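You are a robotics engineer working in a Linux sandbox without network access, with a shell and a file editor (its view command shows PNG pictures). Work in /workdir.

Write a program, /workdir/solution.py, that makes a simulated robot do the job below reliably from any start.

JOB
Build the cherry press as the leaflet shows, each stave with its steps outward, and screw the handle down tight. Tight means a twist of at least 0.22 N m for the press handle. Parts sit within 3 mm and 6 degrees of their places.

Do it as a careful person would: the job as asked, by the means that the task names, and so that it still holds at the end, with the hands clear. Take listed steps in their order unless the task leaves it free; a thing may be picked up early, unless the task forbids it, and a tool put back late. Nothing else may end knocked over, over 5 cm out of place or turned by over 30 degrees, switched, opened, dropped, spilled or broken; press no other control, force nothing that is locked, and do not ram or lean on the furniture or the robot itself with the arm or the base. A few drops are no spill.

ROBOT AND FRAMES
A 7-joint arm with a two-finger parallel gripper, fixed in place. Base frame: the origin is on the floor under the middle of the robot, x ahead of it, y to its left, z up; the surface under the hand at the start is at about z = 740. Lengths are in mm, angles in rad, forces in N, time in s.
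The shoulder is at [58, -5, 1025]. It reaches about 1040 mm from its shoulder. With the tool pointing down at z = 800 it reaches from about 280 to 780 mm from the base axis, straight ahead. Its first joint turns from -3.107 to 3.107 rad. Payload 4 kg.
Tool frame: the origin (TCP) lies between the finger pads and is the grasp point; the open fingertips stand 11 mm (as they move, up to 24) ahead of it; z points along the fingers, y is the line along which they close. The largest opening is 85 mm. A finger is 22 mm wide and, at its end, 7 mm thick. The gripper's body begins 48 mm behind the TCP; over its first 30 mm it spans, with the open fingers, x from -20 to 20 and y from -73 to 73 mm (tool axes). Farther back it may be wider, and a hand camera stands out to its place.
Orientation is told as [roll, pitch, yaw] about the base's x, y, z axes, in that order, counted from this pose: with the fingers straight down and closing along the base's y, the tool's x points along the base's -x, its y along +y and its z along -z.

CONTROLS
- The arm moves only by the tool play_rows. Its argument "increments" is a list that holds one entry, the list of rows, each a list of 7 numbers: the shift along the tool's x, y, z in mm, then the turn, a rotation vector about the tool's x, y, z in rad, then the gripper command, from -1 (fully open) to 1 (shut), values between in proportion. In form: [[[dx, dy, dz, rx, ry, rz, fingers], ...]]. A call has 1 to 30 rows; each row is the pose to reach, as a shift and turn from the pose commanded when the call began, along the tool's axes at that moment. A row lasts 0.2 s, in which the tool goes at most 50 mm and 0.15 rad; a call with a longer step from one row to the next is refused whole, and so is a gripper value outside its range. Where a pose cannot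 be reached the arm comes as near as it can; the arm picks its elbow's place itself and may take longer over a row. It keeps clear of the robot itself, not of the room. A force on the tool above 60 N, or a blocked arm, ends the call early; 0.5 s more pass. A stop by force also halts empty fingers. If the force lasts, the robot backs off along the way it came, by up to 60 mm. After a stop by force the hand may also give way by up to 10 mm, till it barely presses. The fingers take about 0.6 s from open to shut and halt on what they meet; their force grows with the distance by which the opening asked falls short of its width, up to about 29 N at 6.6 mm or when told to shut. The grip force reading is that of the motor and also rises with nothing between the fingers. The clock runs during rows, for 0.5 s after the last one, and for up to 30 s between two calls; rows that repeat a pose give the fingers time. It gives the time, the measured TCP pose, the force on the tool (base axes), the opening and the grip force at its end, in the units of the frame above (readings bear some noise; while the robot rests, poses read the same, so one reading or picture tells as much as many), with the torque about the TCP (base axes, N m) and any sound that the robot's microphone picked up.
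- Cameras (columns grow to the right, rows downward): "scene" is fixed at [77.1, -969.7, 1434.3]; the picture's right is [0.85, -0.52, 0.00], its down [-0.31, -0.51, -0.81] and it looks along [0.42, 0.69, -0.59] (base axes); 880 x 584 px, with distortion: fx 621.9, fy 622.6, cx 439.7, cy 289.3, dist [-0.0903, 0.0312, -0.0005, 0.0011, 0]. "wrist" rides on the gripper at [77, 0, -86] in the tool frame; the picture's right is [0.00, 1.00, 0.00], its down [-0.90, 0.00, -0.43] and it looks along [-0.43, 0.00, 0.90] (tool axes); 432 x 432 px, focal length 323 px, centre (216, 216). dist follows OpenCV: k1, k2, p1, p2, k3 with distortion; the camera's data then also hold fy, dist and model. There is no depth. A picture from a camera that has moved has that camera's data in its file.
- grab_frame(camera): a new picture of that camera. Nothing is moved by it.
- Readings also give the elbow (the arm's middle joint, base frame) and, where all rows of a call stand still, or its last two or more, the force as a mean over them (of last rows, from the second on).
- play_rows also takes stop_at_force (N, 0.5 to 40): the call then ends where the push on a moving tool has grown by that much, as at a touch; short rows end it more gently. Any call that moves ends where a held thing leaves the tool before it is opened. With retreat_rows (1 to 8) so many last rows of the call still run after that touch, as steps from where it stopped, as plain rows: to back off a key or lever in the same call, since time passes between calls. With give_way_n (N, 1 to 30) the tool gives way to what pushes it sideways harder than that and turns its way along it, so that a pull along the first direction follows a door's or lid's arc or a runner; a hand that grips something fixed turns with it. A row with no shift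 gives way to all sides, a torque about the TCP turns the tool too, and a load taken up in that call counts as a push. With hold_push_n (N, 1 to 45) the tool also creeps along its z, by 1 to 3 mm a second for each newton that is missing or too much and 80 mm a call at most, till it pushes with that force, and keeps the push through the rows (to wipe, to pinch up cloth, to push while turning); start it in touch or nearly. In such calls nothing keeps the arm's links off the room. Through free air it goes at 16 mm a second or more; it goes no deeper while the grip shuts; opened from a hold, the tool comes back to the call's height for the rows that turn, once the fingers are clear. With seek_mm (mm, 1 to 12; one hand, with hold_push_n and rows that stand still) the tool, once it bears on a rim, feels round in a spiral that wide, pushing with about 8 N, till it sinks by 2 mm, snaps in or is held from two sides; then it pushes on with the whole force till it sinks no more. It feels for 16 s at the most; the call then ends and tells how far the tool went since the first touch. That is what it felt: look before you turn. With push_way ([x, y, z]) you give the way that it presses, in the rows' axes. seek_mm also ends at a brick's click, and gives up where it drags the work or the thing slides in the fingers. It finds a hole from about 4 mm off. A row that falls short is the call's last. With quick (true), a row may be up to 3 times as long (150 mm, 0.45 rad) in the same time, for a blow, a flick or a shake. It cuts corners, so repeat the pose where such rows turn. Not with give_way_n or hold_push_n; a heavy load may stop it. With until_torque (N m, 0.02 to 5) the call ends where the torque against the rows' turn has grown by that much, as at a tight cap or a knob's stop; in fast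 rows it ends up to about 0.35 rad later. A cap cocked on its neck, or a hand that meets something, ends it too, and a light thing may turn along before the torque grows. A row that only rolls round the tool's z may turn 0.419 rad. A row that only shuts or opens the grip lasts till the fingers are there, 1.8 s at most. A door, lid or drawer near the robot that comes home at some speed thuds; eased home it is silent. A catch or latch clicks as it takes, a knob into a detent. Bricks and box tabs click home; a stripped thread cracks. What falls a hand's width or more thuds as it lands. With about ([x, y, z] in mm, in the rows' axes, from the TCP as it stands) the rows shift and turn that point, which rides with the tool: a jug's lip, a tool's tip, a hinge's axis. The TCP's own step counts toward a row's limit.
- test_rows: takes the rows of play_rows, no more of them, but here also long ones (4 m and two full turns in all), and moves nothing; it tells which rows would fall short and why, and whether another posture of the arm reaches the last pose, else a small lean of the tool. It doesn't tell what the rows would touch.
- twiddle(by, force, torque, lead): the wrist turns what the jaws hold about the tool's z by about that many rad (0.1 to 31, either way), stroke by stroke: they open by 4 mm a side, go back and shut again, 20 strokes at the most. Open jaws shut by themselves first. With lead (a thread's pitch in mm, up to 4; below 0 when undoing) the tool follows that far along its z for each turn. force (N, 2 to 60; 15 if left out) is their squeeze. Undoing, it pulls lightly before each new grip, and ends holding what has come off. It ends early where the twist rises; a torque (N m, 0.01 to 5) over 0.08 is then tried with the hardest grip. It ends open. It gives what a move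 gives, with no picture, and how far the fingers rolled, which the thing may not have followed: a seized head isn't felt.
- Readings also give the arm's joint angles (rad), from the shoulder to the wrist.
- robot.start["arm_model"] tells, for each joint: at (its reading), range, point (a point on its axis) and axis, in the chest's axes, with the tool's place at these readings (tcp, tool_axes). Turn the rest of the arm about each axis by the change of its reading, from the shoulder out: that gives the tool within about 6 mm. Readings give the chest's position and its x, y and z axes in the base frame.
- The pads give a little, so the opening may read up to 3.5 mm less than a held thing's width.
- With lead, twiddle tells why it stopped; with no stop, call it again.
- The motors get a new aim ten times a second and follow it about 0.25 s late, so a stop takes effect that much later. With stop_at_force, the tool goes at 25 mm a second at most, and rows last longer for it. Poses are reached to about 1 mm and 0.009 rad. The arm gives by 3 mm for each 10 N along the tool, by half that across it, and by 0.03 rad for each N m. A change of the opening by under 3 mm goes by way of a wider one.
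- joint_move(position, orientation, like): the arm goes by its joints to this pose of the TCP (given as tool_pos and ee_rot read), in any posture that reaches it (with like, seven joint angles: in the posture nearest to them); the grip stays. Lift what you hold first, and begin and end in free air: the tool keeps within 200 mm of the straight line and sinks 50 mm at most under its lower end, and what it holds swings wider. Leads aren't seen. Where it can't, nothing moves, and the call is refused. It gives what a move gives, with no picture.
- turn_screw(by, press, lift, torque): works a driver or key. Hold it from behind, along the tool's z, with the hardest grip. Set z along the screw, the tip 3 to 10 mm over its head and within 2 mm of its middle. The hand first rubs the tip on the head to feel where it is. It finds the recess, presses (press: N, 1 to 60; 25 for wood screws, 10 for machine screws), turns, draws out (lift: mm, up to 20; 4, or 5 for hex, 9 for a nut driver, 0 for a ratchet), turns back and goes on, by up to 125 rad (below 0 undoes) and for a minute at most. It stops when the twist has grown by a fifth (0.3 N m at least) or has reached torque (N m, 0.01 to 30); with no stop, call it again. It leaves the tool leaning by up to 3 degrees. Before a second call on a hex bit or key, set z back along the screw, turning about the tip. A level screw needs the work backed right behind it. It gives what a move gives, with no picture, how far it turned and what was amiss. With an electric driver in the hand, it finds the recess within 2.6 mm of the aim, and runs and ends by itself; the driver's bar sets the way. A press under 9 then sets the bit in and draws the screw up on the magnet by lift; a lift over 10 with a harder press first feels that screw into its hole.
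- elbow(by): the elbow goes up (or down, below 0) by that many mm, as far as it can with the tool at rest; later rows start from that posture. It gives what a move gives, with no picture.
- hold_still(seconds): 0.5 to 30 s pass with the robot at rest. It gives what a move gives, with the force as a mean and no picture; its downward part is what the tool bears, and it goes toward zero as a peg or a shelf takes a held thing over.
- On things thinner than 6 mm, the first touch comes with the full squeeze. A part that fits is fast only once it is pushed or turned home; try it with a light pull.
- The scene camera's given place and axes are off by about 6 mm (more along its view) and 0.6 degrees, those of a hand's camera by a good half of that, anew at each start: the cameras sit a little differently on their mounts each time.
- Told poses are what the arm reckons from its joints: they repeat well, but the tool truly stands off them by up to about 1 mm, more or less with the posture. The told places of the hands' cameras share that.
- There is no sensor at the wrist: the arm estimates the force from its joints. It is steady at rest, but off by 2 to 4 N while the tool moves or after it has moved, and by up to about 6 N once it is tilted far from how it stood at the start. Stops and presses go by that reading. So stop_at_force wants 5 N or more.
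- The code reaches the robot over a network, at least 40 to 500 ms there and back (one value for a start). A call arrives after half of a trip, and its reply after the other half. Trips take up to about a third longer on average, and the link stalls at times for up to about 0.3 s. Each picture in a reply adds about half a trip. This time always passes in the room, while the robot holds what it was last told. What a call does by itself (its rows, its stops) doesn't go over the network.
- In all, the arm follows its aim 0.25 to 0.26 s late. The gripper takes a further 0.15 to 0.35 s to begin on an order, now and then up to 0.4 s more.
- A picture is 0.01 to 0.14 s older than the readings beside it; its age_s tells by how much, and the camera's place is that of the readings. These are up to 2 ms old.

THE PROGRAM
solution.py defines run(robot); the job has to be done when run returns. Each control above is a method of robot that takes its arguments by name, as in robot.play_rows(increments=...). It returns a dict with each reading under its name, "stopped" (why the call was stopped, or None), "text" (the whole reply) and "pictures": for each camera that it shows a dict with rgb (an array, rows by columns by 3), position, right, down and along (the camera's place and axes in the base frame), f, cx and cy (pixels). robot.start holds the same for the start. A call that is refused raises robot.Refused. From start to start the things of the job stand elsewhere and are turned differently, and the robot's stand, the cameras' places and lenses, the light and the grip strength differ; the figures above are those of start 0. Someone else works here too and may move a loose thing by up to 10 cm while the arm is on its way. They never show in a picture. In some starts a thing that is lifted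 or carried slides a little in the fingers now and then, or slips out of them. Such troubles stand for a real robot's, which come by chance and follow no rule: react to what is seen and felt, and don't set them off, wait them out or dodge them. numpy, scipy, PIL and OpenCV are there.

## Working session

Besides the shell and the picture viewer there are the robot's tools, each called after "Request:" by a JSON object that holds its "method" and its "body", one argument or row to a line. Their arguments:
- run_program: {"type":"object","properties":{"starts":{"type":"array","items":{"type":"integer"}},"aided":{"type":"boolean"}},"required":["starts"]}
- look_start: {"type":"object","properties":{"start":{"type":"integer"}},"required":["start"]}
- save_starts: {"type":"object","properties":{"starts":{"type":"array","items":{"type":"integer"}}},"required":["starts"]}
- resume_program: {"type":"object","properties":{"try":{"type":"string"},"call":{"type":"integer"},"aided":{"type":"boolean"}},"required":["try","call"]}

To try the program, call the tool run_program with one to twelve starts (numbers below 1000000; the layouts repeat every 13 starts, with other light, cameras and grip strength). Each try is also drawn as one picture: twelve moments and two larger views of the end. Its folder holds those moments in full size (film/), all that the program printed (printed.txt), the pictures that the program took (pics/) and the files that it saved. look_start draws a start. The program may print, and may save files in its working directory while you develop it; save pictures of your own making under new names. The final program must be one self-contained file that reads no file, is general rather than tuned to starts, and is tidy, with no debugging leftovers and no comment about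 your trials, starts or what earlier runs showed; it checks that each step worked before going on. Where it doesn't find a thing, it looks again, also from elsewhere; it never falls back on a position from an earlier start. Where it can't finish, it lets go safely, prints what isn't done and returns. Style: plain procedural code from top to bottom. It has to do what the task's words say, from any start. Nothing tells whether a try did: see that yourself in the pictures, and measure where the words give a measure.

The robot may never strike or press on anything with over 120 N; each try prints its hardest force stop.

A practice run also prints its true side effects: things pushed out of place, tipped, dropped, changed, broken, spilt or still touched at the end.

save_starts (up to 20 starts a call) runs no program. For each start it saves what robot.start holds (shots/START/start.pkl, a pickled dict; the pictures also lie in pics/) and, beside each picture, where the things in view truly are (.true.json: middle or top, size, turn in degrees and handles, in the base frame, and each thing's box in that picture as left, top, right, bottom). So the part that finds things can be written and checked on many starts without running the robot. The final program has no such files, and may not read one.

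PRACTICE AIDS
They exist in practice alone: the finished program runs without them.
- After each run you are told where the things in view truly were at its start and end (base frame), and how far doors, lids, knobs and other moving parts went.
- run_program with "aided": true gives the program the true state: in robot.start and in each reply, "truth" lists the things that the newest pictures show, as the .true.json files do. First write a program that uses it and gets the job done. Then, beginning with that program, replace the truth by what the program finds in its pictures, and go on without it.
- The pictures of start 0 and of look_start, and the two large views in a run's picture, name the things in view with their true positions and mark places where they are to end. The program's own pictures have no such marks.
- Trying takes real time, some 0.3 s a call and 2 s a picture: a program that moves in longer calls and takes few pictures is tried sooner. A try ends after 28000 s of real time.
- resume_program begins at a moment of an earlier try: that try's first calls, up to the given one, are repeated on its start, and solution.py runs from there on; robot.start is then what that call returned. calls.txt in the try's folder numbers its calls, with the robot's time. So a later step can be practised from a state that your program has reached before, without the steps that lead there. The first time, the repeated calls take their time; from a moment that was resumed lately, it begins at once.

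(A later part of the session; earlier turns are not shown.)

```bash
cd /workdir; ls; wc -l src/*; cat dev/final.py; cat dev/t6.py
```

```text
dev
lay
pics
runs
shots
solution.py
src
start0
v
    97 src/10_geometry.py
   245 src/20_models.py
   214 src/30_fitting.py
   105 src/40_arm.py
   247 src/50_paths.py
   378 src/60_finding.py
   238 src/65_knowing.py
   351 src/70_grasps.py
    86 src/75_pushes.py
   331 src/80_skills.py
   133 src/90_main.py
  2425 total
#!/usr/bin/env python3
# builds the final solution.py from src: strips report()/checkpoint()
import glob,ast,re,sys
s=''.join(open(f).read() for f in sorted(glob.glob('/workdir/src/*.py')))
lines=s.split('\n');drop=set();tree=ast.parse(s)
def isdev(n): return isinstance(n,ast.Expr) and isinstance(n.value,ast.Call) and getattr(n.value.func,'id','') in('report','checkpoint')
for n in ast.walk(tree):
    if isinstance(n,ast.FunctionDef) and n.name in('report','checkpoint'): drop|=set(range(n.lineno-1,n.end_lineno+2))
    if isdev(n): drop|=set(range(n.lineno-1,n.end_lineno))
    for f in('body','orelse'):
        b=getattr(n,f,None)
        if isinstance(b,list) and b and all(map(isdev,b)): print('EMPTY BODY at',n.lineno,lines[n.lineno-1])
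s='\n'.join(l for k,l in enumerate(lines) if k not in drop).replace('.Refused as why:','.Refused:')
ast.parse(s);open(sys.argv[1] if len(sys.argv)>1 else '/workdir/solution.py','w').write(s)
CAP = 3000
def _aside(item):
    if S['held']:
        t, l = set_aside()
        if t: let_go(l); item['moved'] = True
    if all(item is not o for o in S['things']): recover(item['kind'], apply(S["tool"] @ S["in hand"], item["model"]["middle"]))
def _knock(k, sign):
    st = built()[k]; top = apply(st['pose'], (0, 5, 100)); out = st['pose'][:3, 1]
    back_out(0)
    for lean in (20, 30, 10):
        for spin in (PI, 0):
            T = shift(*top - sign * 17 * out) @ turn(z=heading(out)) @ turn(y=lean * DEG) @ turn(z=spin) @ DOWN @ shift(z=-fingertip(0))
            if joints_for(T) is not None and min(hand_gap(shift(*sign * f * out) @ T, 0, cloud_without(*built()), 9) for f in (0, 15, 30)) > 3 and travel(shift(z=25) @ T):
                creep([(T, 4)], 8); creep([(shift(*sign * 30 * out) @ T, 5)], 14); report('KNOCK', k, sign, S['reply']['force'], S['tool'][:3, 3] - T[:3, 3]); glide(shift(z=30) @ S['aim'], .4); return
def dev_main(robot):
    S['aim'] = S['tool']; check_hold(); _aside(S['held'])
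    for k in range(5):
        item = choose('wide hoop'); inspect(item); plan = plan_for(item)
        report('CARRY', k, plan['cost'], np.arccos(-plan['grasp']['tool'][2, 2]) / DEG)
        if pick(item, plan['grasp']):
            t, l = plan_delivery(plan['goals'])
            if t: hover_over(t)
        _aside(item)
    report('PRESS', check_press())
    _knock(3, -1); _knock(6, -1); _knock(1, -1)
    back_out(50); report('PRESS', check_press())
    del STEPS[10:]
    build_press(); back_out(50); print(steps_left())
```

```bash
cd /workdir; cat src/90_main.py; cat src/70*.py
```

```text
# ---------------------------------------------------------------- the job

STEPS = ["stave"] * 8 + ["wide hoop", "narrow hoop", "plunger", "block", "block", "collar", "handle"]


def checkpoint():
    pass


def choose(kind):
    """The loose part of a kind that is best taken next: one already on its way, else a high one that can be gripped."""
    def rank(item):
        cloud = around(cloud_without(item), middle_of(item))
        free = any(check_grasp(item, grasp, cloud) and grasp["entry"]["cost"] < 2.5 for grasp in grasps_of(item))
        return (30 * item.get("failures", 0) - 100 * item.get("moved", False) - 45 * free - middle_of(item)[2]
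                + 200 * max(0, 0.65 - item["edges"]))
    return min(loose(kind), key=rank, default=None)


def put_down():
    """Lowers whatever is held till it rests on something, and lets go of it."""
    if S["held"]:
        creep([(shift(z=TABLE - S["tool"][2, 3]) @ S["aim"], 5)], 8)
        let_go(dict(opening=S["opening"] + 12, way=(0, 0, 45)))


def set_aside():
    """Stands the held part in the rack or lays it on the table. Gives that goal and the way out, or None."""
    item, cloud = S["held"], cloud_without()
    item["pose"] = S["tool"] @ S["in hand"]
    onward = rack_goals(cloud) if item["kind"] == "stave" else press_goals(item["kind"])
    goals = table_goals(item, cloud, onward)
    attitude = frame(*item["pose"][:3, :3].T)
    places = [apply(target["pose"], item["model"]["middle"]) for target in goals[::12]]
    anyhow = [goal(laid(item["kind"], attitude, place, yaw * DEG, lift), 0, rule_for_table, None)
              for place in places for yaw in range(0, 360, 45) for lift in (0, 8)]
    for choice in (onward if item["kind"] == "stave" else [], goals, anyhow):
        target, leave = deliver(choice)
        if target:
            return target, leave
    put_down()
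    return None, None


def advance(item):
    """Makes one move with a loose part: into the press if that can be done."""
    plan, on_spindle = plan_for(item), length((middle_of(item) - S["pan"]["pose"][:3, 3])[:2]) < 4
    report("plan", item, plan and ((plan["goal"]["fixture"] or {}).get("kind"), plan["grasp"]["way"]["name"], plan["cost"]))
    item["failures"] = item.get("failures", 0) + 1
    if item["kind"] == "handle" and on_spindle:
        S["tight"] = screw_down(item)
        return
    if plan is None or len(item.get("missed", [])) >= 3:
        item["missed"] = []
        nudge(item)
        return
    target, leave = deliver(plan["goals"]) if pick(item, plan["grasp"]) else (None, None)
    if target is None and S["held"]:
        report("aside")
        target, leave = set_aside()
    if target is None:
        if all(item is not other for other in S["things"]):
            recover(item["kind"], apply(S["tool"] @ S["in hand"], item["model"]["middle"]))
    elif item["kind"] == "handle" and target["fixture"]:
        checkpoint()
        S["tight"] = screw_down(item)
    else:
        let_go(leave)
        item.update(moved=True, sure=target["fixture"] is S["rack"])
        if target["fixture"]:
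            item["pose"] = target["fixture"]["pose"] @ target["seat"]
        if target["fixture"] is S["pan"]:
            seen = refit(item, snapshot(), leeway((2, 2, 2), (0.05, 0.05, 0.05)))
            report("left", seen, middle_of(seen) - middle_of(item), rotation_vector(inverse(item["pose"]) @ seen["pose"]) / DEG, is_at(seen, item["pose"]))
            claim_seat(item, seen)


def build_in(kind):
    """Gets one part of a kind into the press, unless an earlier one proves to be out of place. False if it gives up."""
    surveys, count = [0.17, 0.08, 0.25], len(built())
    for _ in range(22):
        checkpoint()
        item = choose(kind)
        if item is None or item.get("failures", 0) > 10:
            if not surveys:
                break
            take_stock(surveys.pop(0))
            if not loose(kind):
                recover(kind, middle_of(S["rack"]))
        elif not (item.pop("sure", False) or inspect(item)):
            recover(kind, middle_of(item))
        elif "seat" not in item:
            advance(item)
            if kind.endswith("hoop") and "seat" not in item:
                check_press()
        if len(built()) != count:
            return True
    return False


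def steps_left():
    steps = list(STEPS)
    for item in built():
        steps.remove(item["kind"])
    return steps


def build_press():
    """Follows the leaflet. The staves are checked again before the hoops close them in, and the whole at the end."""
    for _ in range(2 * len(STEPS)):
        if not steps_left() or not build_in(steps_left()[0]):
            break
        if steps_left()[:1] == ["wide hoop"]:
            check_press()
    check_press()


def run(robot):
    begin(robot)
    try:
        if any(take_stock(offset) for offset in (0, 0.17, 0.08)):
            build_press()
    except robot.Refused as refusal:
        print("The robot refused a move:", refusal)
        put_down()
    back_out(max(48, S["opening"]))
    if steps_left():
        print("Not done: these parts are not in place:", ", ".join(steps_left()))
    elif not S["tight"]:
        print("Not done: the handle is on the spindle, but not tight.")
    else:
        print("The press is built and its handle is tight.")

# ---------------------------------------------------------------- choosing grasps

LEANS = (-60, -50, -40, -32, -25, -20, -10, 0, 10, 20, 25, 32, 40, 50, 60)
MOVE, DEAD_END = 2.5, 20.0  # the costs of one more move, and of a stop from which no way leads on


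def grip(name, axes, width, face, spots):
    """A way to hold a part: the pads close along y of these axes on a face (x0, x1, z0, z1), best at some spots."""
    x, z = np.meshgrid(np.arange(face[0] + 0.5, face[1]), np.arange(face[2] + 0.5, face[3]))
    spread = [np.linspace(a + 3, b - 3, int((b - a) / 17) + 2) if b - a > 20 else [(a + b) / 2]
              for a, b in (face[:2], face[2:])]
    return dict(name=name, axes=axes, width=width, spots=spots, anywhere=list(itertools.product(*spread)),
                face=np.c_[x.ravel(), 0 * x.ravel(), z.ravel()], flat=min(x.shape) > 4,
                full=min(face[1] - face[0], 12) * min(face[3] - face[2], 14))


@functools.cache
def grips_of(kind):
    radial = [turn(z=angle * DEG) for angle in range(0, 180, 15)]
    if kind == "stave":
        return [grip("width", turn(z=PI / 2), 34, (0, 11.5, 11, 100), [(6, 66), (6, 54), (6, 42), (6, 26), (5, 84)]),
                grip("top", shift(y=5), 10, (-14, 14, 76, 103), [(0, 95), (-3, 95), (3, 95)]),
                grip("middle", shift(y=7), 14, (-14, 14, 31, 76), [(0, 62), (0, 50)])]
    if kind.endswith("hoop"):
        r = 66.5 if kind == "wide hoop" else 62.5
        return ([grip("lug", turn(z=angle), 6.8, (r, r + 24, 0, 16), [(r + 14, 8), (r + 16.5, 8), (r + 19, 8)])
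                 for angle in (0, PI)]
                + [grip("wall", turn(z=angle * DEG) @ shift(y=r - 2), 4.5, (-6, 6, 0, 16), [(0, 8)])
                   for angle in range(0, 360, 30)])
    if kind == "plunger":
        return [grip("stem", axes, 38, (-2, 2, 20, 100), [(0, 91), (0, 94.5), (0, 60)]) for axes in radial]
    if kind == "block":
        return [grip("width", UPRIGHT, 36, (-42, 42, 0, 16), [(0, 8), (-20, 8), (20, 8), (-33, 8), (33, 8)]),
                grip("faces", shift(z=8) @ ON_SIDE, 16, (-42, 42, -18, 18), [(0, 0), (-25, 0), (25, 0)])]
    if kind == "collar":
        return ([grip("rim", axes, 34, (-2, 2, 0, 12), [(0, 6)]) for axes in radial]
                + [grip("faces", shift(z=6) @ ON_SIDE, 12, (-14, 14, -14, 14), [(0, 0)])])
    bar = [shift(z=24.3) @ turn(x=angle * DEG) for angle in range(0, 180, 15)]
    return ([grip("hub", UPRIGHT, 30, (-2, 2, 0, 32), [(0, 17)])]
            + [grip("askew", turn(z=angle * DEG), 30, (-2, 2, 0, 32), [(0, 17)]) for angle in (-22.5, 22.5)]
            + [grip("bar", axes, 9.6, (-47, 47, -2, 2), [(-31, 0), (31, 0)]) for axes in bar])


def grasps_of(item, awkward=False):
    """The ways in which the arm could reach a part's grips over the bare table, with a cost for each.

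    The awkward ones hold it anywhere on a face, with just the fingertips if need be.
    """
    grasps, floor = [], lowest(item["model"], item["pose"])
    floor += 2 if floor < 4 else 3.2
    for way in grips_of(item["kind"]):
        axes = item["pose"] @ way["axes"]
        across, tip, face = axes[:3, 1], fingertip(way["width"]), apply(axes, way["face"])
        if abs(across[2]) > 0.72:
            continue
        down = unit(across * across[2] - [0, 0, 1])
        spots = [(x, z, 8, 0.25 * rank) for rank, (x, z) in enumerate(way["spots"])]
        if awkward:
            spots = [(x, z, depth, 2) for x, z in way["anywhere"] for depth in (7, 1)]
        for side, (x, z, depth, cost), lean in itertools.product((1, -1), spots, LEANS):
            T = frame(np.cross(side * across, down), side * across, down, apply(axes, (x, 0, z)))
            T = T @ turn(y=lean * DEG) @ shift(z=depth - tip)
            T = shift(*down * max(0, floor - hand_height(T, way["width"])) / down[2]) @ T
            q = joints_for(T)
            if q is None:
                continue
            local = apply(inverse(T), face)
            bearing = np.sum((np.abs(local[:, 0]) < 11) & (local[:, 2] < tip) & (local[:, 2] > tip - 37)) / way["full"]
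            if bearing > 0.3:
                cost += 3 * max(0, 0.9 - bearing) + strain(q) + (lean / 60) ** 4 + 2 * abs(across[2])
                misses = [difference(T, P) for P in item.get("missed", [])]
                cost += 6 * sum(gap < 10 and angle < 0.3 for gap, angle in misses)
                grasps.append(dict(way=way, tool=T, posture=q, hold=inverse(T) @ item["pose"], cost=cost))
    return sorted(grasps, key=lambda grasp: grasp["cost"])


def leniency():
    """Margins are 1 mm less once a part is held, so that a slight change of its hold does not upset the plan."""
    return 1.0 if S["held"] else 0.0


def way_out(T, opening, cloud, room):
    """A clear shift by which the open hand can leave a pose, and come to it."""
    up, back, inward = np.array([0, 0, 1.0]), -T[:3, 2], np.r_[unit((S["shoulder"] - T[:3, 3])[:2]), 0]
    for far, way in itertools.product((45, 32), (up + back, back, up, up + back + inward, up + inward)):
        poses = [shift(*unit(way) * step) @ T for step in np.linspace(far + 4, 8, 5)]
        if all(joints_for(P, 0.05 + 0.03 * leniency()) is not None and hand_gap(P, opening, cloud, 5) >= room
               for P in poses):
            return far * unit(way)
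    return None


def hand_fits(T, width, cloud, own, widest):
    """An opening and a way out that keep the hand clear of everything around a grip, or None."""
    less = leniency()
    if (hand_gap(T, width + 2, own, 5) < -0.7 - less or arm_gap(joints_for(T, 0.1), cloud) < 10 - 4 * less
            or hand_gap(T, width, cloud, 5) < 1.5 - less):
        return None
    for spare, room in ((widest, 3), (min(widest, 13), 2.5), (8, 1.5), (5.5, 0.8 - less)):
        if hand_gap(T, width + spare, cloud, 5) >= room:
            way = way_out(T, width + spare, np.vstack([cloud, own]), min(room, 1.5))
            if way is not None:
                return dict(opening=width + spare, way=way, cost=0 if room > 2 else 3 / max(room, 0.8))
    return None


def lift_path(item, T, cloud):
    """Shifts that take a part up from where it lies, first drawing it out from under the pan if need be."""
    away = np.r_[unit((middle_of(item) - S["pan"]["pose"][:3, 3])[:2]), 0]
    inward = np.r_[unit((S["shoulder"] - T[:3, 3])[:2]), 0]
    up, touch = np.array([0, 0, 1.0]), min(0, gap_to(item["model"], item["pose"], cloud, 5) - 1)
    paths = [[45 * up], [20 * up, 45 * up + 15 * inward]]
    paths += [[h * up, h * up + far * way, 50 * up + far * way]
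              for far in (25, 50, 85, 125) for h in (21, 5) for way in (away, unit(-T[:3, 2] * (1, 1, 0)))]
    for path in paths:
        steps = np.vstack([np.linspace(a, b, int(length(b - a) / 12) + 2)[1:] for a, b in zip([0 * up] + path, path)])
        if all(joints_for(shift(*d) @ T) is not None and hand_gap(shift(*d) @ T, 30, cloud, 5) > 0
               and gap_to(item["model"], shift(*d) @ item["pose"], cloud, 5) > min(touch, -2.5 if d[2] < 22 else 0)
               for d in steps):
            return path
    return None


def check_grasp(item, grasp, cloud):
    """Tells whether a grasp can be made among the other things without pinching any of them, and notes how."""
    if "lift" not in grasp:
        T, width = grasp["tool"], grasp["way"]["width"]
        beside = np.abs(apply(inverse(T), cloud)) - (11, width / 2 + 3, fingertip(width))
        spare = length(np.maximum(beside, 0)).min(initial=99)
        entry = spare > 1.5 and hand_fits(T, width, cloud, apply(item["pose"], skin_of(item["kind"])), 20)
        grasp["lift"] = entry and lift_path(item, T, cloud)
        if entry:
            grasp["entry"] = dict(entry, cost=entry["cost"] + 0.4 * max(0, 9 - spare))
    return bool(grasp["lift"])


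def usable(item, grasps, cloud, most):
    """The first of some grasps that can be made, so many at the most."""
    near = around(cloud, middle_of(item))
    return list(itertools.islice((grasp for grasp in grasps if check_grasp(item, grasp, near)), most))


def goal(seat, drop, rule, fixture, onward=()):
    """A place for a part, in a fixture's axes: it is let down into it by drop; rule prices the ways of holding it.

    From a place that is only a stop on the way, the part has to go on to one of the onward goals.
    """
    target = dict(seat=seat, pose=fixture["pose"] @ seat if fixture else seat, drop=drop, rule=rule, fixture=fixture)
    return dict(target, onward=onward) if onward else dict(target, later=0)


def onward_cost(kind, target, cloud):
    """What it takes to go on from a stop."""
    if "later" not in target and "tips into" in target:
        target["later"] = 1.5 + onward_cost(kind, target["tips into"], cloud)
    if "later" not in target:
        item = thing(kind, target["pose"])
        plan = plan_move(item, grasps_of(item), target["onward"], cloud)
        target["later"] = min(plan["cost"] + MOVE if plan else 99, DEAD_END + 4 * tilt_of(target["pose"]))
    return target["later"]


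def around(cloud, point):
    """The points that the hand or forearm might touch while it works at a place."""
    return cloud[(np.abs(cloud[:, :2] - point[:2]).max(1) < 170 + 2 * (cloud[:, 2] - TABLE))]


def delivery_cost(way, hold, target, start):
    """The cost of bringing a part that is held like this from a posture to a goal, or None if out of reach."""
    lean = np.arccos(min(1, max(-1, -hold[2, :3] @ target["pose"][2, :3])))
    cost = target["rule"](way, hold, lean) if lean < 78 * DEG else None
    if cost is None:
        return None
    T = target["pose"] @ inverse(hold)
    low = joints_for(T, 0.03 * leniency()) if target["fixture"] or hand_height(T, way["width"]) > -1 else None
    high = None if low is None else joints_for(shift(z=target["drop"] + 25) @ T, 0.03 * leniency())
    if way["name"] == "hub" and target["fixture"] and high is not None:
        cost += max(0, 1 - low[5])  # the wrist needs room to turn
    return None if high is None else cost + strain(low) + strain(high) + 0.15 * length(low - start)


def check_delivery(kind, way, hold, target, cloud):
    """How the hand gets away again after bringing a part to a goal, or None where it has no room."""
    T = target["pose"] @ inverse(hold)
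    if "near" not in target:
        target["near"] = around(cloud, target["pose"][:3, 3])
    for z in np.arange(8, target["drop"] + 25, 12):
        if hand_gap(shift(z=z) @ T, way["width"], target["near"], 5) < 1.5 - leniency():
            return None
    leave = hand_fits(T, way["width"], target["near"], apply(target["pose"], skin_of(kind)), 14)
    if leave and target["fixture"] is S["pan"]:
        load = way["width"], model_of(kind), hold
        if free_air(shift(z=target["drop"] + 25) @ T, target["near"], load=load) is None:
            return None
    return leave and dict(leave, cost=leave["cost"] + onward_cost(kind, target, cloud))


def plan_move(item, grasps, goals, cloud, limit=99.0):
    """The cheapest grasp and goal that take a part from where it is to one of the goals in one go."""
    near, pairs = around(cloud, middle_of(item)), []
    for grasp, target in itertools.product(grasps, goals):
        cost = delivery_cost(grasp["way"], grasp["hold"], target, grasp["posture"])
        if cost is not None:
            pairs.append((grasp["cost"] + cost, grasp, target))
    best, checks, hope = dict(cost=limit), 0, 0
    for cost, grasp, target in sorted(pairs, key=lambda pair: pair[0]):
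        if cost + hope >= best["cost"] or checks > 200:
            break
        if check_grasp(item, grasp, near) and cost + grasp["entry"]["cost"] + target.get("later", 0) < best["cost"]:
            checks += 1
            leave = check_delivery(item["kind"], grasp["way"], grasp["hold"], target, cloud)
            if leave and cost + grasp["entry"]["cost"] + leave["cost"] < best["cost"]:
                best = dict(cost=cost + grasp["entry"]["cost"] + leave["cost"], grasp=grasp, goal=target, goals=goals)
                least = 2 * MOVE + 2.5 if item["kind"] == "stave" and not target["fixture"] else MOVE + 0.5
                hope = min(target["later"], least + 0.05 * checks)
    return best if "grasp" in best else None


# ---------------------------------------------------------------- where the parts belong

STAVE_FOOT = 51.0  # height of a seated stave's tip over the table
THREAD_START, HANDLE_FOOT = 203.5, 194.0  # heights of the handle's underside before and after screwing
LEAD = 1.5 / (2 * PI)  # of the spindle, mm a radian
TWIST = 0.55  # N m; above the 0.22 asked for by more than the reading's noise


def rule_for_rack(way, hold, lean):
    """Best held with the hand half way over and the tenon in the camera's sight."""
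    return (max(0, lean - 45 * DEG) / (22 * DEG)) ** 2 + (1.5 if hold[0, 2] > 0 else 0)


def rule_for_table(way, hold, lean):
    return (lean / (55 * DEG)) ** 4


def rule_for_socket(way, hold, lean):
    """By the top, with the hand leaning aside from the spindle."""
    if way["name"] != "top" or lean > 42 * DEG:
        return None
    return ((lean - 26 * DEG) / (12 * DEG)) ** 2 + (1.5 if hold[0, 2] > 0 else 0)


def rule_for_hoop(way, hold, lean):
    """By a lug, with the camera over the hoop and the hand leaning outward, but not far: that weakens the hold."""
    if way["name"] != "lug" or hold[0, 3] < 0 or hold[0, 2] < 0 or lean > 55 * DEG:
        return None
    return ((lean - 31 * DEG) / (11 * DEG)) ** 2


def rule_for_plunger(way, hold, lean):
    """With the hand leaning aside, because the spindle comes far out of the stem."""
    return ((lean - 26 * DEG) / (12 * DEG)) ** 2 if lean < 45 * DEG else None


def rule_for_spindle(way, hold, lean):
    return (lean / (25 * DEG)) ** 2 if lean < 42 * DEG else None


def rule_for_handle(way, hold, lean):
    return 0.0 if way["name"] == "hub" and lean < 5 * DEG else None


def rack_goals(cloud):
    """The rack's free slots. From some a stave can go to the pan at once, from others only to a better slot."""
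    rack, sockets, goals = S["rack"], press_goals("stave"), []
    above = apply(inverse(rack["pose"]), cloud[cloud[:, 2] > TABLE + 20])[:, :2]
    for (x, y), angle in itertools.product(RACK_SLOTS, (0, PI)):
        if not np.any(np.all(np.abs(above - (x, y)) < (22, 15), 1)):
            goals.append(goal(shift(x, y, 7) @ turn(z=angle) @ shift(y=-9), 11, rule_for_rack, rack, sockets))
    good = [target for target in goals if onward_cost("stave", target, cloud) < DEAD_END]
    poor = [target for target in goals if target["later"] >= DEAD_END]
    return good + [goal(target["seat"], 11, rule_for_rack, rack, good or sockets) for target in poor]


def goals_at(place, item, onward):
    """The ways to lay a part down at a place.

    One that has fallen over is righted from rest to rest. It may be set on an edge, from which it tips by itself.
    """
    kind, fallen, goals = item["kind"], has_fallen(item), []
    rests = RESTS.get(kind, [UPRIGHT])[:None if fallen or kind == "stave" else 1]
    for k, rest in enumerate(rests):
        later = onward + goals if fallen else onward
        for yaw in np.arange(0, 360, 30) * DEG:
            goals.append(goal(laid(kind, rest, place, yaw), 0, rule_for_table, None, later))
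            if fallen and k + 1 < len(rests):
                on_edge = rest @ turn(*0.38 * unit(np.cross(rests[k + 1][2, :3], rest[2, :3])))
                stop = goal(laid(kind, on_edge, place, yaw), 0, rule_for_table, None, later)
                goals.append(stop | {"tips into": goals[-1]})
    return goals


def table_goals(item, cloud, onward):
    """Free places well within reach at which a part can be laid down."""
    grid = grid_over(S["table middle"], S["table half"], 15).reshape(-1, 3)
    room = np.minimum(cKDTree(cloud[:, :2]).query(grid[:, :2])[0], inside_table(grid) - 25) - item["model"]["radius"]
    reach = length(grid[:, :2] - S["shoulder"][:2])
    cost = ((reach - 560) / 130) ** 2 - np.minimum(room, 60) / 40 + length(grid - middle_of(item)) / 350
    cost += 99 * (room < 10)
    goals = []
    for _ in range(4):
        place = grid[cost.argmin()]
        if cost.min() > 50:
            break
        goals += goals_at(place, item, onward)
        cost[length(grid - place) < 80] = 99
    return goals


def plan_for(item):
    """The next move for a loose part: into the press, else into the rack, else to a better place on the table.

    The awkward grasps are tried only where the others lead nowhere.
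    """
    cloud, best, stave = cloud_without(item), None, item["kind"] == "stave"
    for awkward in (False, True):
        grasps, goals = grasps_of(item, awkward), press_goals(item["kind"])
        if not usable(item, grasps, cloud, 1):
            continue
        plan = plan_move(item, grasps, goals, cloud)
        if plan is None and stave:
            goals = rack_goals(cloud)
            plan = plan_move(item, grasps, goals, cloud, DEAD_END)
        best = plan or best
        if best is None or best["cost"] > (3 if stave else 2) * MOVE + 0.5:
            fallen = has_fallen(item)
            grasps, stops = usable(item, grasps, cloud, 300 if fallen else 40), table_goals(item, cloud, goals)
            higher = [stop for stop in stops if fallen and tilt_of(stop["pose"]) < tilt_of(item["pose"]) - 0.7]
            plan = plan_move(item, grasps, higher, cloud, best["cost"] if best else DEAD_END)
            best = plan or plan_move(item, grasps, stops, cloud, best["cost"] if best else 99) or best
        if best and best["cost"] < DEAD_END:
            break
    return best


def press_goals(kind):
    """Where the next part of a kind belongs, by the leaflet."""
    pan, done = S["pan"], [item["seat"] for item in built() if item["kind"] == kind]
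    if kind == "stave":
        seats = [turn(z=k * PI / 4) @ shift(0, BASKET, STAVE_FOOT) for k in range(0, 8, 2 if len(done) < 4 else 1)]
        return [goal(seat, 11, rule_for_socket, pan) for seat in seats
                if all(difference(seat, other)[0] > 15 for other in done)]
    if kind.endswith("hoop"):
        step = 31 if kind == "wide hoop" else 76
        return [goal(shift(z=STAVE_FOOT + step) @ turn(z=angle), 107 - step, rule_for_hoop, pan) for angle in (0, PI)]
    height = {"plunger": 50, "block": 150 + 16 * len(done), "collar": 182, "handle": THREAD_START}[kind]
    angles = (90 * len(done), 90 * len(done) + 180) if kind == "block" else range(0, 360, 30)
    rule = {"plunger": rule_for_plunger, "handle": rule_for_handle}.get(kind, rule_for_spindle)
    return [goal(shift(z=height) @ turn(z=angle * DEG), SPINDLE_TOP - height, rule, pan) for angle in angles]
```

```bash
cd /workdir; cat src/65*.py src/75*.py
```

```text
# ---------------------------------------------------------------- keeping track of the table

def told_mount():
    """Where the robot reckons that its camera sits on the hand: a mean over the readings at a few steps upward."""
    places = []
    for _ in range(10):
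        play([shift(z=2) @ S["aim"]] * 4)
        picture = S["robot"].grab_frame(camera="wrist")["pictures"]["wrist"]
        places.append(apply(inverse(S["tool"]), picture["position"]))
    return frame(*CAMERA_AXES, np.mean(places, 0))


def begin(robot):
    S.clear()
    S.update(robot=robot, fingers=-1.0, held=None, tight=False, things=[], clutter=np.zeros((0, 3)))
    S["scene mount"] = np.eye(4)
    note(robot.start)
    S["aim"] = S["tool"]
    learn_arm(robot.start)
    S["mount"] = S["told mount"] = told_mount()
    report("told mount", S["mount"][:3, 3] * 10)
    glide(shift(z=max(5, 1120 - S["tool"][2, 3])) @ S["tool"])
    for height in (45, 0, 100):
        T = shift(z=height) @ survey_pose(heading(S["tool"][:2, 3] - S["shoulder"][:2]), False)
        if swing_to(joints_for(T)):
            break


def built():
    return [item for item in S["things"] if "seat" in item]


def loose(kind=None):
    return [item for item in S["things"] if "seat" not in item and item["kind"] in ([kind] if kind else KIT)]


def forget(item):
    S["things"] = things_without(item)


def set_pose(item, pose):
    """Notes a thing's new pose; what is built in goes along with the pan."""
    item["pose"] = pose
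    for part in built():
        part["pose"] = S["pan"]["pose"] @ part["seat"]


def landmarks(item):
    """A few points spread over a thing."""
    skin = skin_of(item["kind"])
    points = apply(item["pose"], skin[::len(skin) // 25])
    return points - points.mean(0) + middle_of(item)


def look_around(points, distance, slants, ignore=(), twist=0.0):
    """Pictures of some points from different sides, one for each slant."""
    views = []
    for slant in slants:
        view = look_at(points, distance, slant, views, ignore, twist)
        views += [view] if view else []
    return views


def is_at(item, pose):
    """Tells whether a part, as it was seen, fills a place that it cannot sink below."""
    model = item["model"]
    offset = middle_of(item) - apply(pose, model["middle"])
    corners = apply(inverse(pose) @ shift(*-offset) @ item["pose"], model["hull"])
    square = distance_to(model, corners).max() < 0.075 * model["radius"]
    return square and length(offset[:2]) < 3 and -5 < offset[2] < 2.5


def claim_seat(item, seen):
    """Counts a part as built in if it has been seen in one of the places that are due. Tells whether it is."""
    for target in press_goals(item["kind"]):
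        if item["kind"] != "handle" and seen["edges"] > 0.42 and is_at(seen, target["pose"]):
            item.update(seat=target["seat"], pose=target["pose"])
    return "seat" in item


def calibrate(views):
    """Finds the hand camera's true mount, and the way the pan is turned, from views with the hand turned every way.

    The fingertips count too: they are what all the views have in common.
    """
    pan, aloft = S["pan"], shift(z=2000)
    close = look_around(apply(pan["pose"], cylinder(70, 60, 80, 8)), 270, (27, 27, 14, 40, 27), [pan], twist=6)
    tones = np.median([view["tones"] for view in close + views], 0)
    common = views[0] | {"tones": tones, "pose": aloft, "of fingers": True}
    sure = [item for item in S["things"] if item["edges"] > 0.7 and abs(lowest(item["model"], item["pose"])) < 0.2]
    sure = [pan] + [item for item in sure if item["kind"] in ("rack", "wide hoop", "block", "plunger")]
    fit(sure, close + views, (5, 3), FLAT, S["things"], "mount")
    turns = [pan["pose"] @ turn(z=angle * DEG) for angle in range(0, 360, 15)]
    pan.update(best_fit("pan", turns, close[2:] + views_of(middle_of(pan), views, 1), things_without(pan), FLAT))
    tips = dict(kind="hand", pose=aloft, model=fingertip_model(), firmness=FIXED)
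    fit(sure + [tips], close + views + 20 * [common], (7, 3, 2, 2), FLAT, S["things"], "mount")


def take_stock(offset=0.0):
    """Surveys the table and finds all that is not built in yet. Tells whether the pan and rack were found."""
    back_out(85)
    scene, *views = survey(offset)
    first = "rack" not in S
    if first:
        map_table([scene] + views)
        S["things"] = []
        for kind in ("pan", "rack"):
            item = find(kind, views, S["table middle"], S["table half"], S["things"])
            if item is None:
                return False
            S[kind] = item
            S["things"].append(item)
            fit(S["things"], views, (8, 6, 4, 3, 2), mount="mount")
            judge(item, views, S["things"])
    S["things"] = things_without(*loose())
    missing = list(KIT)
    for item in built():
        missing.remove(item["kind"])
    for kind in missing:
        item = find(kind, views, S["table middle"], S["table half"], S["things"])
        S["things"] += [item] if item else []
    if first:
        fit(S["things"], [scene], (12, 8, 5, 3), FIXED, mount="scene mount")
    map_clutter([scene] + views)
    if first:
        calibrate(views)
    return True


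def inspect(item):
    """Looks closely at a loose part and those around it. Tells whether the part is still about."""
    kind, place, views = item["kind"], middle_of(item), []
    back_out(max(48, S["opening"]))
    for slant in (20, 35, 35):
        view = look_at(landmarks(item), 140 + 1.3 * item["model"]["radius"], slant, views, [item])
        views += [view] if view else []
        if len(views) < 2:
            continue
        others = things_without(item)
        fresh = bed_down(best_fit(kind, [item["pose"]], views, others, FREE), views, others)
        if claim_seat(item, fresh):
            return True
        if fresh["edges"] < GOOD[kind]:
            again = find_anyhow(kind, views, place, 130, others)
            report("again", fresh, again)
            fresh = again if again and again["edges"] > fresh["edges"] and again["merit"] > fresh["merit"] else fresh
        if not is_real(fresh, others):
            forget(item)
            return False
        moved = length(middle_of(fresh) - middle_of(item))
        item.update(fresh)
        if claim_seat(item, fresh) or fresh["edges"] >= GOOD[kind] and moved < 25:
            break
    if len(views) >= 2:
        review_neighbours(item, views)
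        look_for_strays(views, middle_of(item), 110)
    return True


def review_neighbours(item, views):
    """Brings the places of the rack and the loose parts that these views show up to date."""
    if sum(support(S["rack"], [view], S["things"])[1] > 80 for view in views) >= 2:
        firmness = leeway((1, 1, 0.05), (1e-4, 1e-4, 0.005))
        rack = best_fit("rack", [S["rack"]["pose"]], views, things_without(S["rack"]), firmness)
        if rack["edges"] > 0.75:
            report("rack", rack["edges"], middle_of(rack) - middle_of(S["rack"]))
            set_pose(S["rack"], rack["pose"])
    for other in loose():
        shown = [view for view in views if project(view, landmarks(other))[1].all()]
        if other is item or len(shown) < 2 or support(other, shown, S["things"])[1] < 60:
            continue
        rest = things_without(other)
        fresh = best_fit(other["kind"], [other["pose"]], shown, rest, FREE)
        if fresh["edges"] < 0.5:
            other["edges"] = fresh["edges"]
            fresh = find(other["kind"], views, middle_of(other), 130, rest)
        if fresh and fresh["edges"] > 0.6:
            other.update(bed_down(fresh, shown, rest))


def look_for_strays(views, centre, half):
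    """Looks in some views for the parts that are missing or in doubt."""
    for kind in dict.fromkeys(KIT):
        weakest = min(loose(kind), key=lambda item: item["edges"], default=None)
        missing = sum(item["kind"] == kind for item in S["things"]) < KIT.count(kind)
        if missing or weakest and weakest["edges"] < 0.55:
            stray = find(kind, views, centre, half, S["things"])
            if stray and stray["edges"] > 0.6:
                S["things"] = things_without(None if missing else weakest) + [stray]


def relocate(fixture):
    """Finds the pan or the rack again, at most once for each part that is carried. Tells whether it looked."""
    if fixture["kind"] in S["found again"]:
        return False
    S["found again"].append(fixture["kind"])
    kind, views = fixture["kind"], look_around(landmarks(fixture), 380, (14, 27, 27), [fixture])
    others = things_without(fixture, *built() * (kind == "pan"))
    if len(views) >= 2:
        best = best_fit(kind, [fixture["pose"]], views, things_without(fixture), FLAT)
        if best["edges"] < 0.6:
            elsewhere = find(kind, views, middle_of(fixture), 150, others)
            best = elsewhere if elsewhere and elsewhere["edges"] > best["edges"] else best
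        report("relocate", kind, best["edges"], middle_of(best) - middle_of(fixture))
        set_pose(fixture, best["pose"])
    return True


def recover(kind, place):
    """Looks for a lost part around a place, then in and around the pan."""
    back_out(70)
    for centre in (place, S["pan"]["pose"][:3, 3]):
        points = cylinder(50, 20, 100, 6) + (centre[0], centre[1], TABLE)
        views = look_around(points, 290, (0, 35, 35), S["things"])
        item = find_anyhow(kind, views, centre, 180, S["things"]) if len(views) >= 2 else None
        report("recover", kind, centre, item)
        if item and item["edges"] > 0.5:
            S["things"].append(dict(item, moved=True))
            return


def check_press():
    """Looks at the press from all round and tells whether all is well. Parts out of place count as loose again."""
    views = look_around(apply(S["pan"]["pose"], cylinder(60, 80, 190, 6)), 260, (27, 40, 40), S["things"])
    pan, count = thing("pan", S["pan"]["pose"]), len(built())
    fit([pan], views, (5, 3, 2), leeway((3, 3, 0.05), (1e-4, 1e-4, 0.03)), things_without(S["pan"]))
    set_pose(S["pan"], pan["pose"])
    for item in built():
        others, seen = things_without(item), thing(item["kind"], item["pose"])
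        if support(item, views, others)[1] > 60:
            fit([seen], views, (4, 2.5, 2), leeway((1, 1, 1), (0.02, 0.02, 0.02)), others)
            report("check", judge(seen, views, others), support(item, views, others)[1], middle_of(seen) - middle_of(item), is_at(seen, item["pose"]))
            if judge(seen, views, others)["edges"] < 0.3 or not is_at(seen, item["pose"]):
                report("redo", item)
                del item["seat"]
    return len(built()) == count


# ---------------------------------------------------------------- pushing a part that cannot be gripped

def pushed(item, point, way, far):
    """The poses that a part goes through on the table as a point of it is pushed along, 5 mm apart."""
    poses, middle = [item["pose"]], middle_of(item)
    for k in range(far // 5):
        arm = (point + 5 * k * way - middle) * (1, 1, 0)
        spin = np.cross(arm, 5 * way)[2] / ((0.55 * item["model"]["radius"]) ** 2 + arm @ arm)
        step = shift(*5 * way) @ about(point + 5 * k * way, turn(z=spin))
        poses.append(step @ poses[-1])
        middle = apply(step, middle)
    return [pose for pose in poses if difference(pose, poses[0])[1] < 62 * DEG]


def push_start(point, way, far, cloud, own):
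    """A pose of the shut hand, just behind a point of a part, from which it can push that far, and its cost."""
    floor = max(TABLE, own[:, 2].min(), own[np.argsort(length((own - point)[:, :2]))[:60], 2].min() - 6) - TABLE
    bearings = [heading(point - S["shoulder"])]
    if length((point - S["pan"]["pose"][:3, 3])[:2]) < 150:
        bearings += [heading(S["pan"]["pose"][:3, 3] - point), heading(way)]
    for lean, bearing, roll in itertools.product((0, 20, 32, 44, 52, 59), bearings, (0, None, PI / 2, -PI / 2)):
        spin = heading(way) - bearing if roll is None else roll
        attitude = turn(z=bearing) @ turn(y=-lean * DEG) @ turn(z=spin + PI)
        for back in (14, 20, 27, 36):
            T = shift(*point - back * way) @ attitude @ DOWN @ shift(z=-fingertip(0))
            T = shift(z=floor + 3.5 - hand_height(T, 0)) @ T
            if joints_for(T) is None or apply(T, (0, 0, fingertip(0)))[2] > TABLE + floor + 15:
                break
            if hand_gap(T, 0, own, 5) < 2.5:
                continue
            line = [shift(*way * step) @ T for step in np.arange(0, far + 10, 8)]
            if all(joints_for(P) is not None and hand_gap(P, 0, cloud, 5) > 1.5 for P in line):
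                entry = way_out(T, 0, np.vstack([cloud, own]), 1.5)
                if entry is not None:
                    return dict(tool=T, entry=entry, cost=(lean / 50) ** 2)
            break
    return None


def plan_push(item):
    """The push that leaves a part easiest to grip."""
    middle, own = middle_of(item), apply(item["pose"], skin_of(item["kind"]))
    cloud, firm = around(cloud_without(item), middle), around(cloud_without(*loose()), middle)
    options = []
    for angle, share in itertools.product(range(0, 360, 30), (0.12, 0.3, 0.5, 0.7, 0.88)):
        way, aside = turn(z=angle * DEG + heading(item["pose"][:, 2 if item["kind"] == "stave" else 0]))[:3, :2].T
        lane = own[np.abs(own @ aside - (own @ aside).min() - share * np.ptp(own @ aside)) < 8]
        point = lane[lane @ way < (lane @ way).min() + 2].mean(0)
        poses = pushed(item, point, way, 100)
        gaps = np.array([[gap_to(item["model"], pose, points, 20) for points in (firm, cloud)] for pose in poses])
        jammed = np.logical_or.accumulate(gaps < np.minimum(gaps[0], 0) - 2.5)
        for count in {min(len(poses) - 1, most) for most in (4, 8, 14, 20)}:
            place = apply(poses[count], item["model"]["middle"])
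            if not jammed[count, 0] and inside_table(place) > min(45, inside_table(middle)):
                cost = 3 * jammed[count, 1] - gaps[count, 1] / 15 + count / 15
                cost += ((length((place - S["shoulder"])[:2]) - 560) / 150) ** 2
                cost += max(0, 160 - length((place - S["pan"]["pose"][:3, 3])[:2])) / 10
                options.append((cost, point, way, 5 * count, poses[count]))
    best, checks = dict(cost=99), 0
    for cost, point, way, far, pose in sorted(options, key=lambda option: option[0]):
        start = cost < best["cost"] and checks < 60 and push_start(point, way, far, cloud, own)
        if start:
            checks += 1
            later = thing(item["kind"], pose)
            cost += start["cost"] + DEAD_END / (1 + len(usable(later, grasps_of(later), cloud, 8))) - DEAD_END / 9
            if cost < best["cost"]:
                best = dict(start, cost=cost, way=way, far=far, pose=pose)
    return best if "way" in best else None


def nudge(item):
    """Pushes a part along whatever it lies on, with the shut fingers."""
    push = plan_push(item) if lowest(item["model"], item["pose"]) < 70 else None
    report("push", push and (push["cost"], push["way"], push["far"]))
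    if push is None:
        return
    T = push["tool"]
    back_out(0)
    if travel(shift(*push["entry"]) @ T):
        if creep([(shift(*8 * unit(push["entry"])) @ T, 5), (T, 3)], 8):
            if creep([(shift(*(push["far"] + 5) * push["way"]) @ T, 5)], 10):
                item["pose"] = push["pose"]
            glide(shift(*-4 * push["way"]) @ S["aim"], 0.3)
        glide(shift(*(push["entry"] + (0, 0, 45)) / 2) @ S["aim"], 0.4)
```

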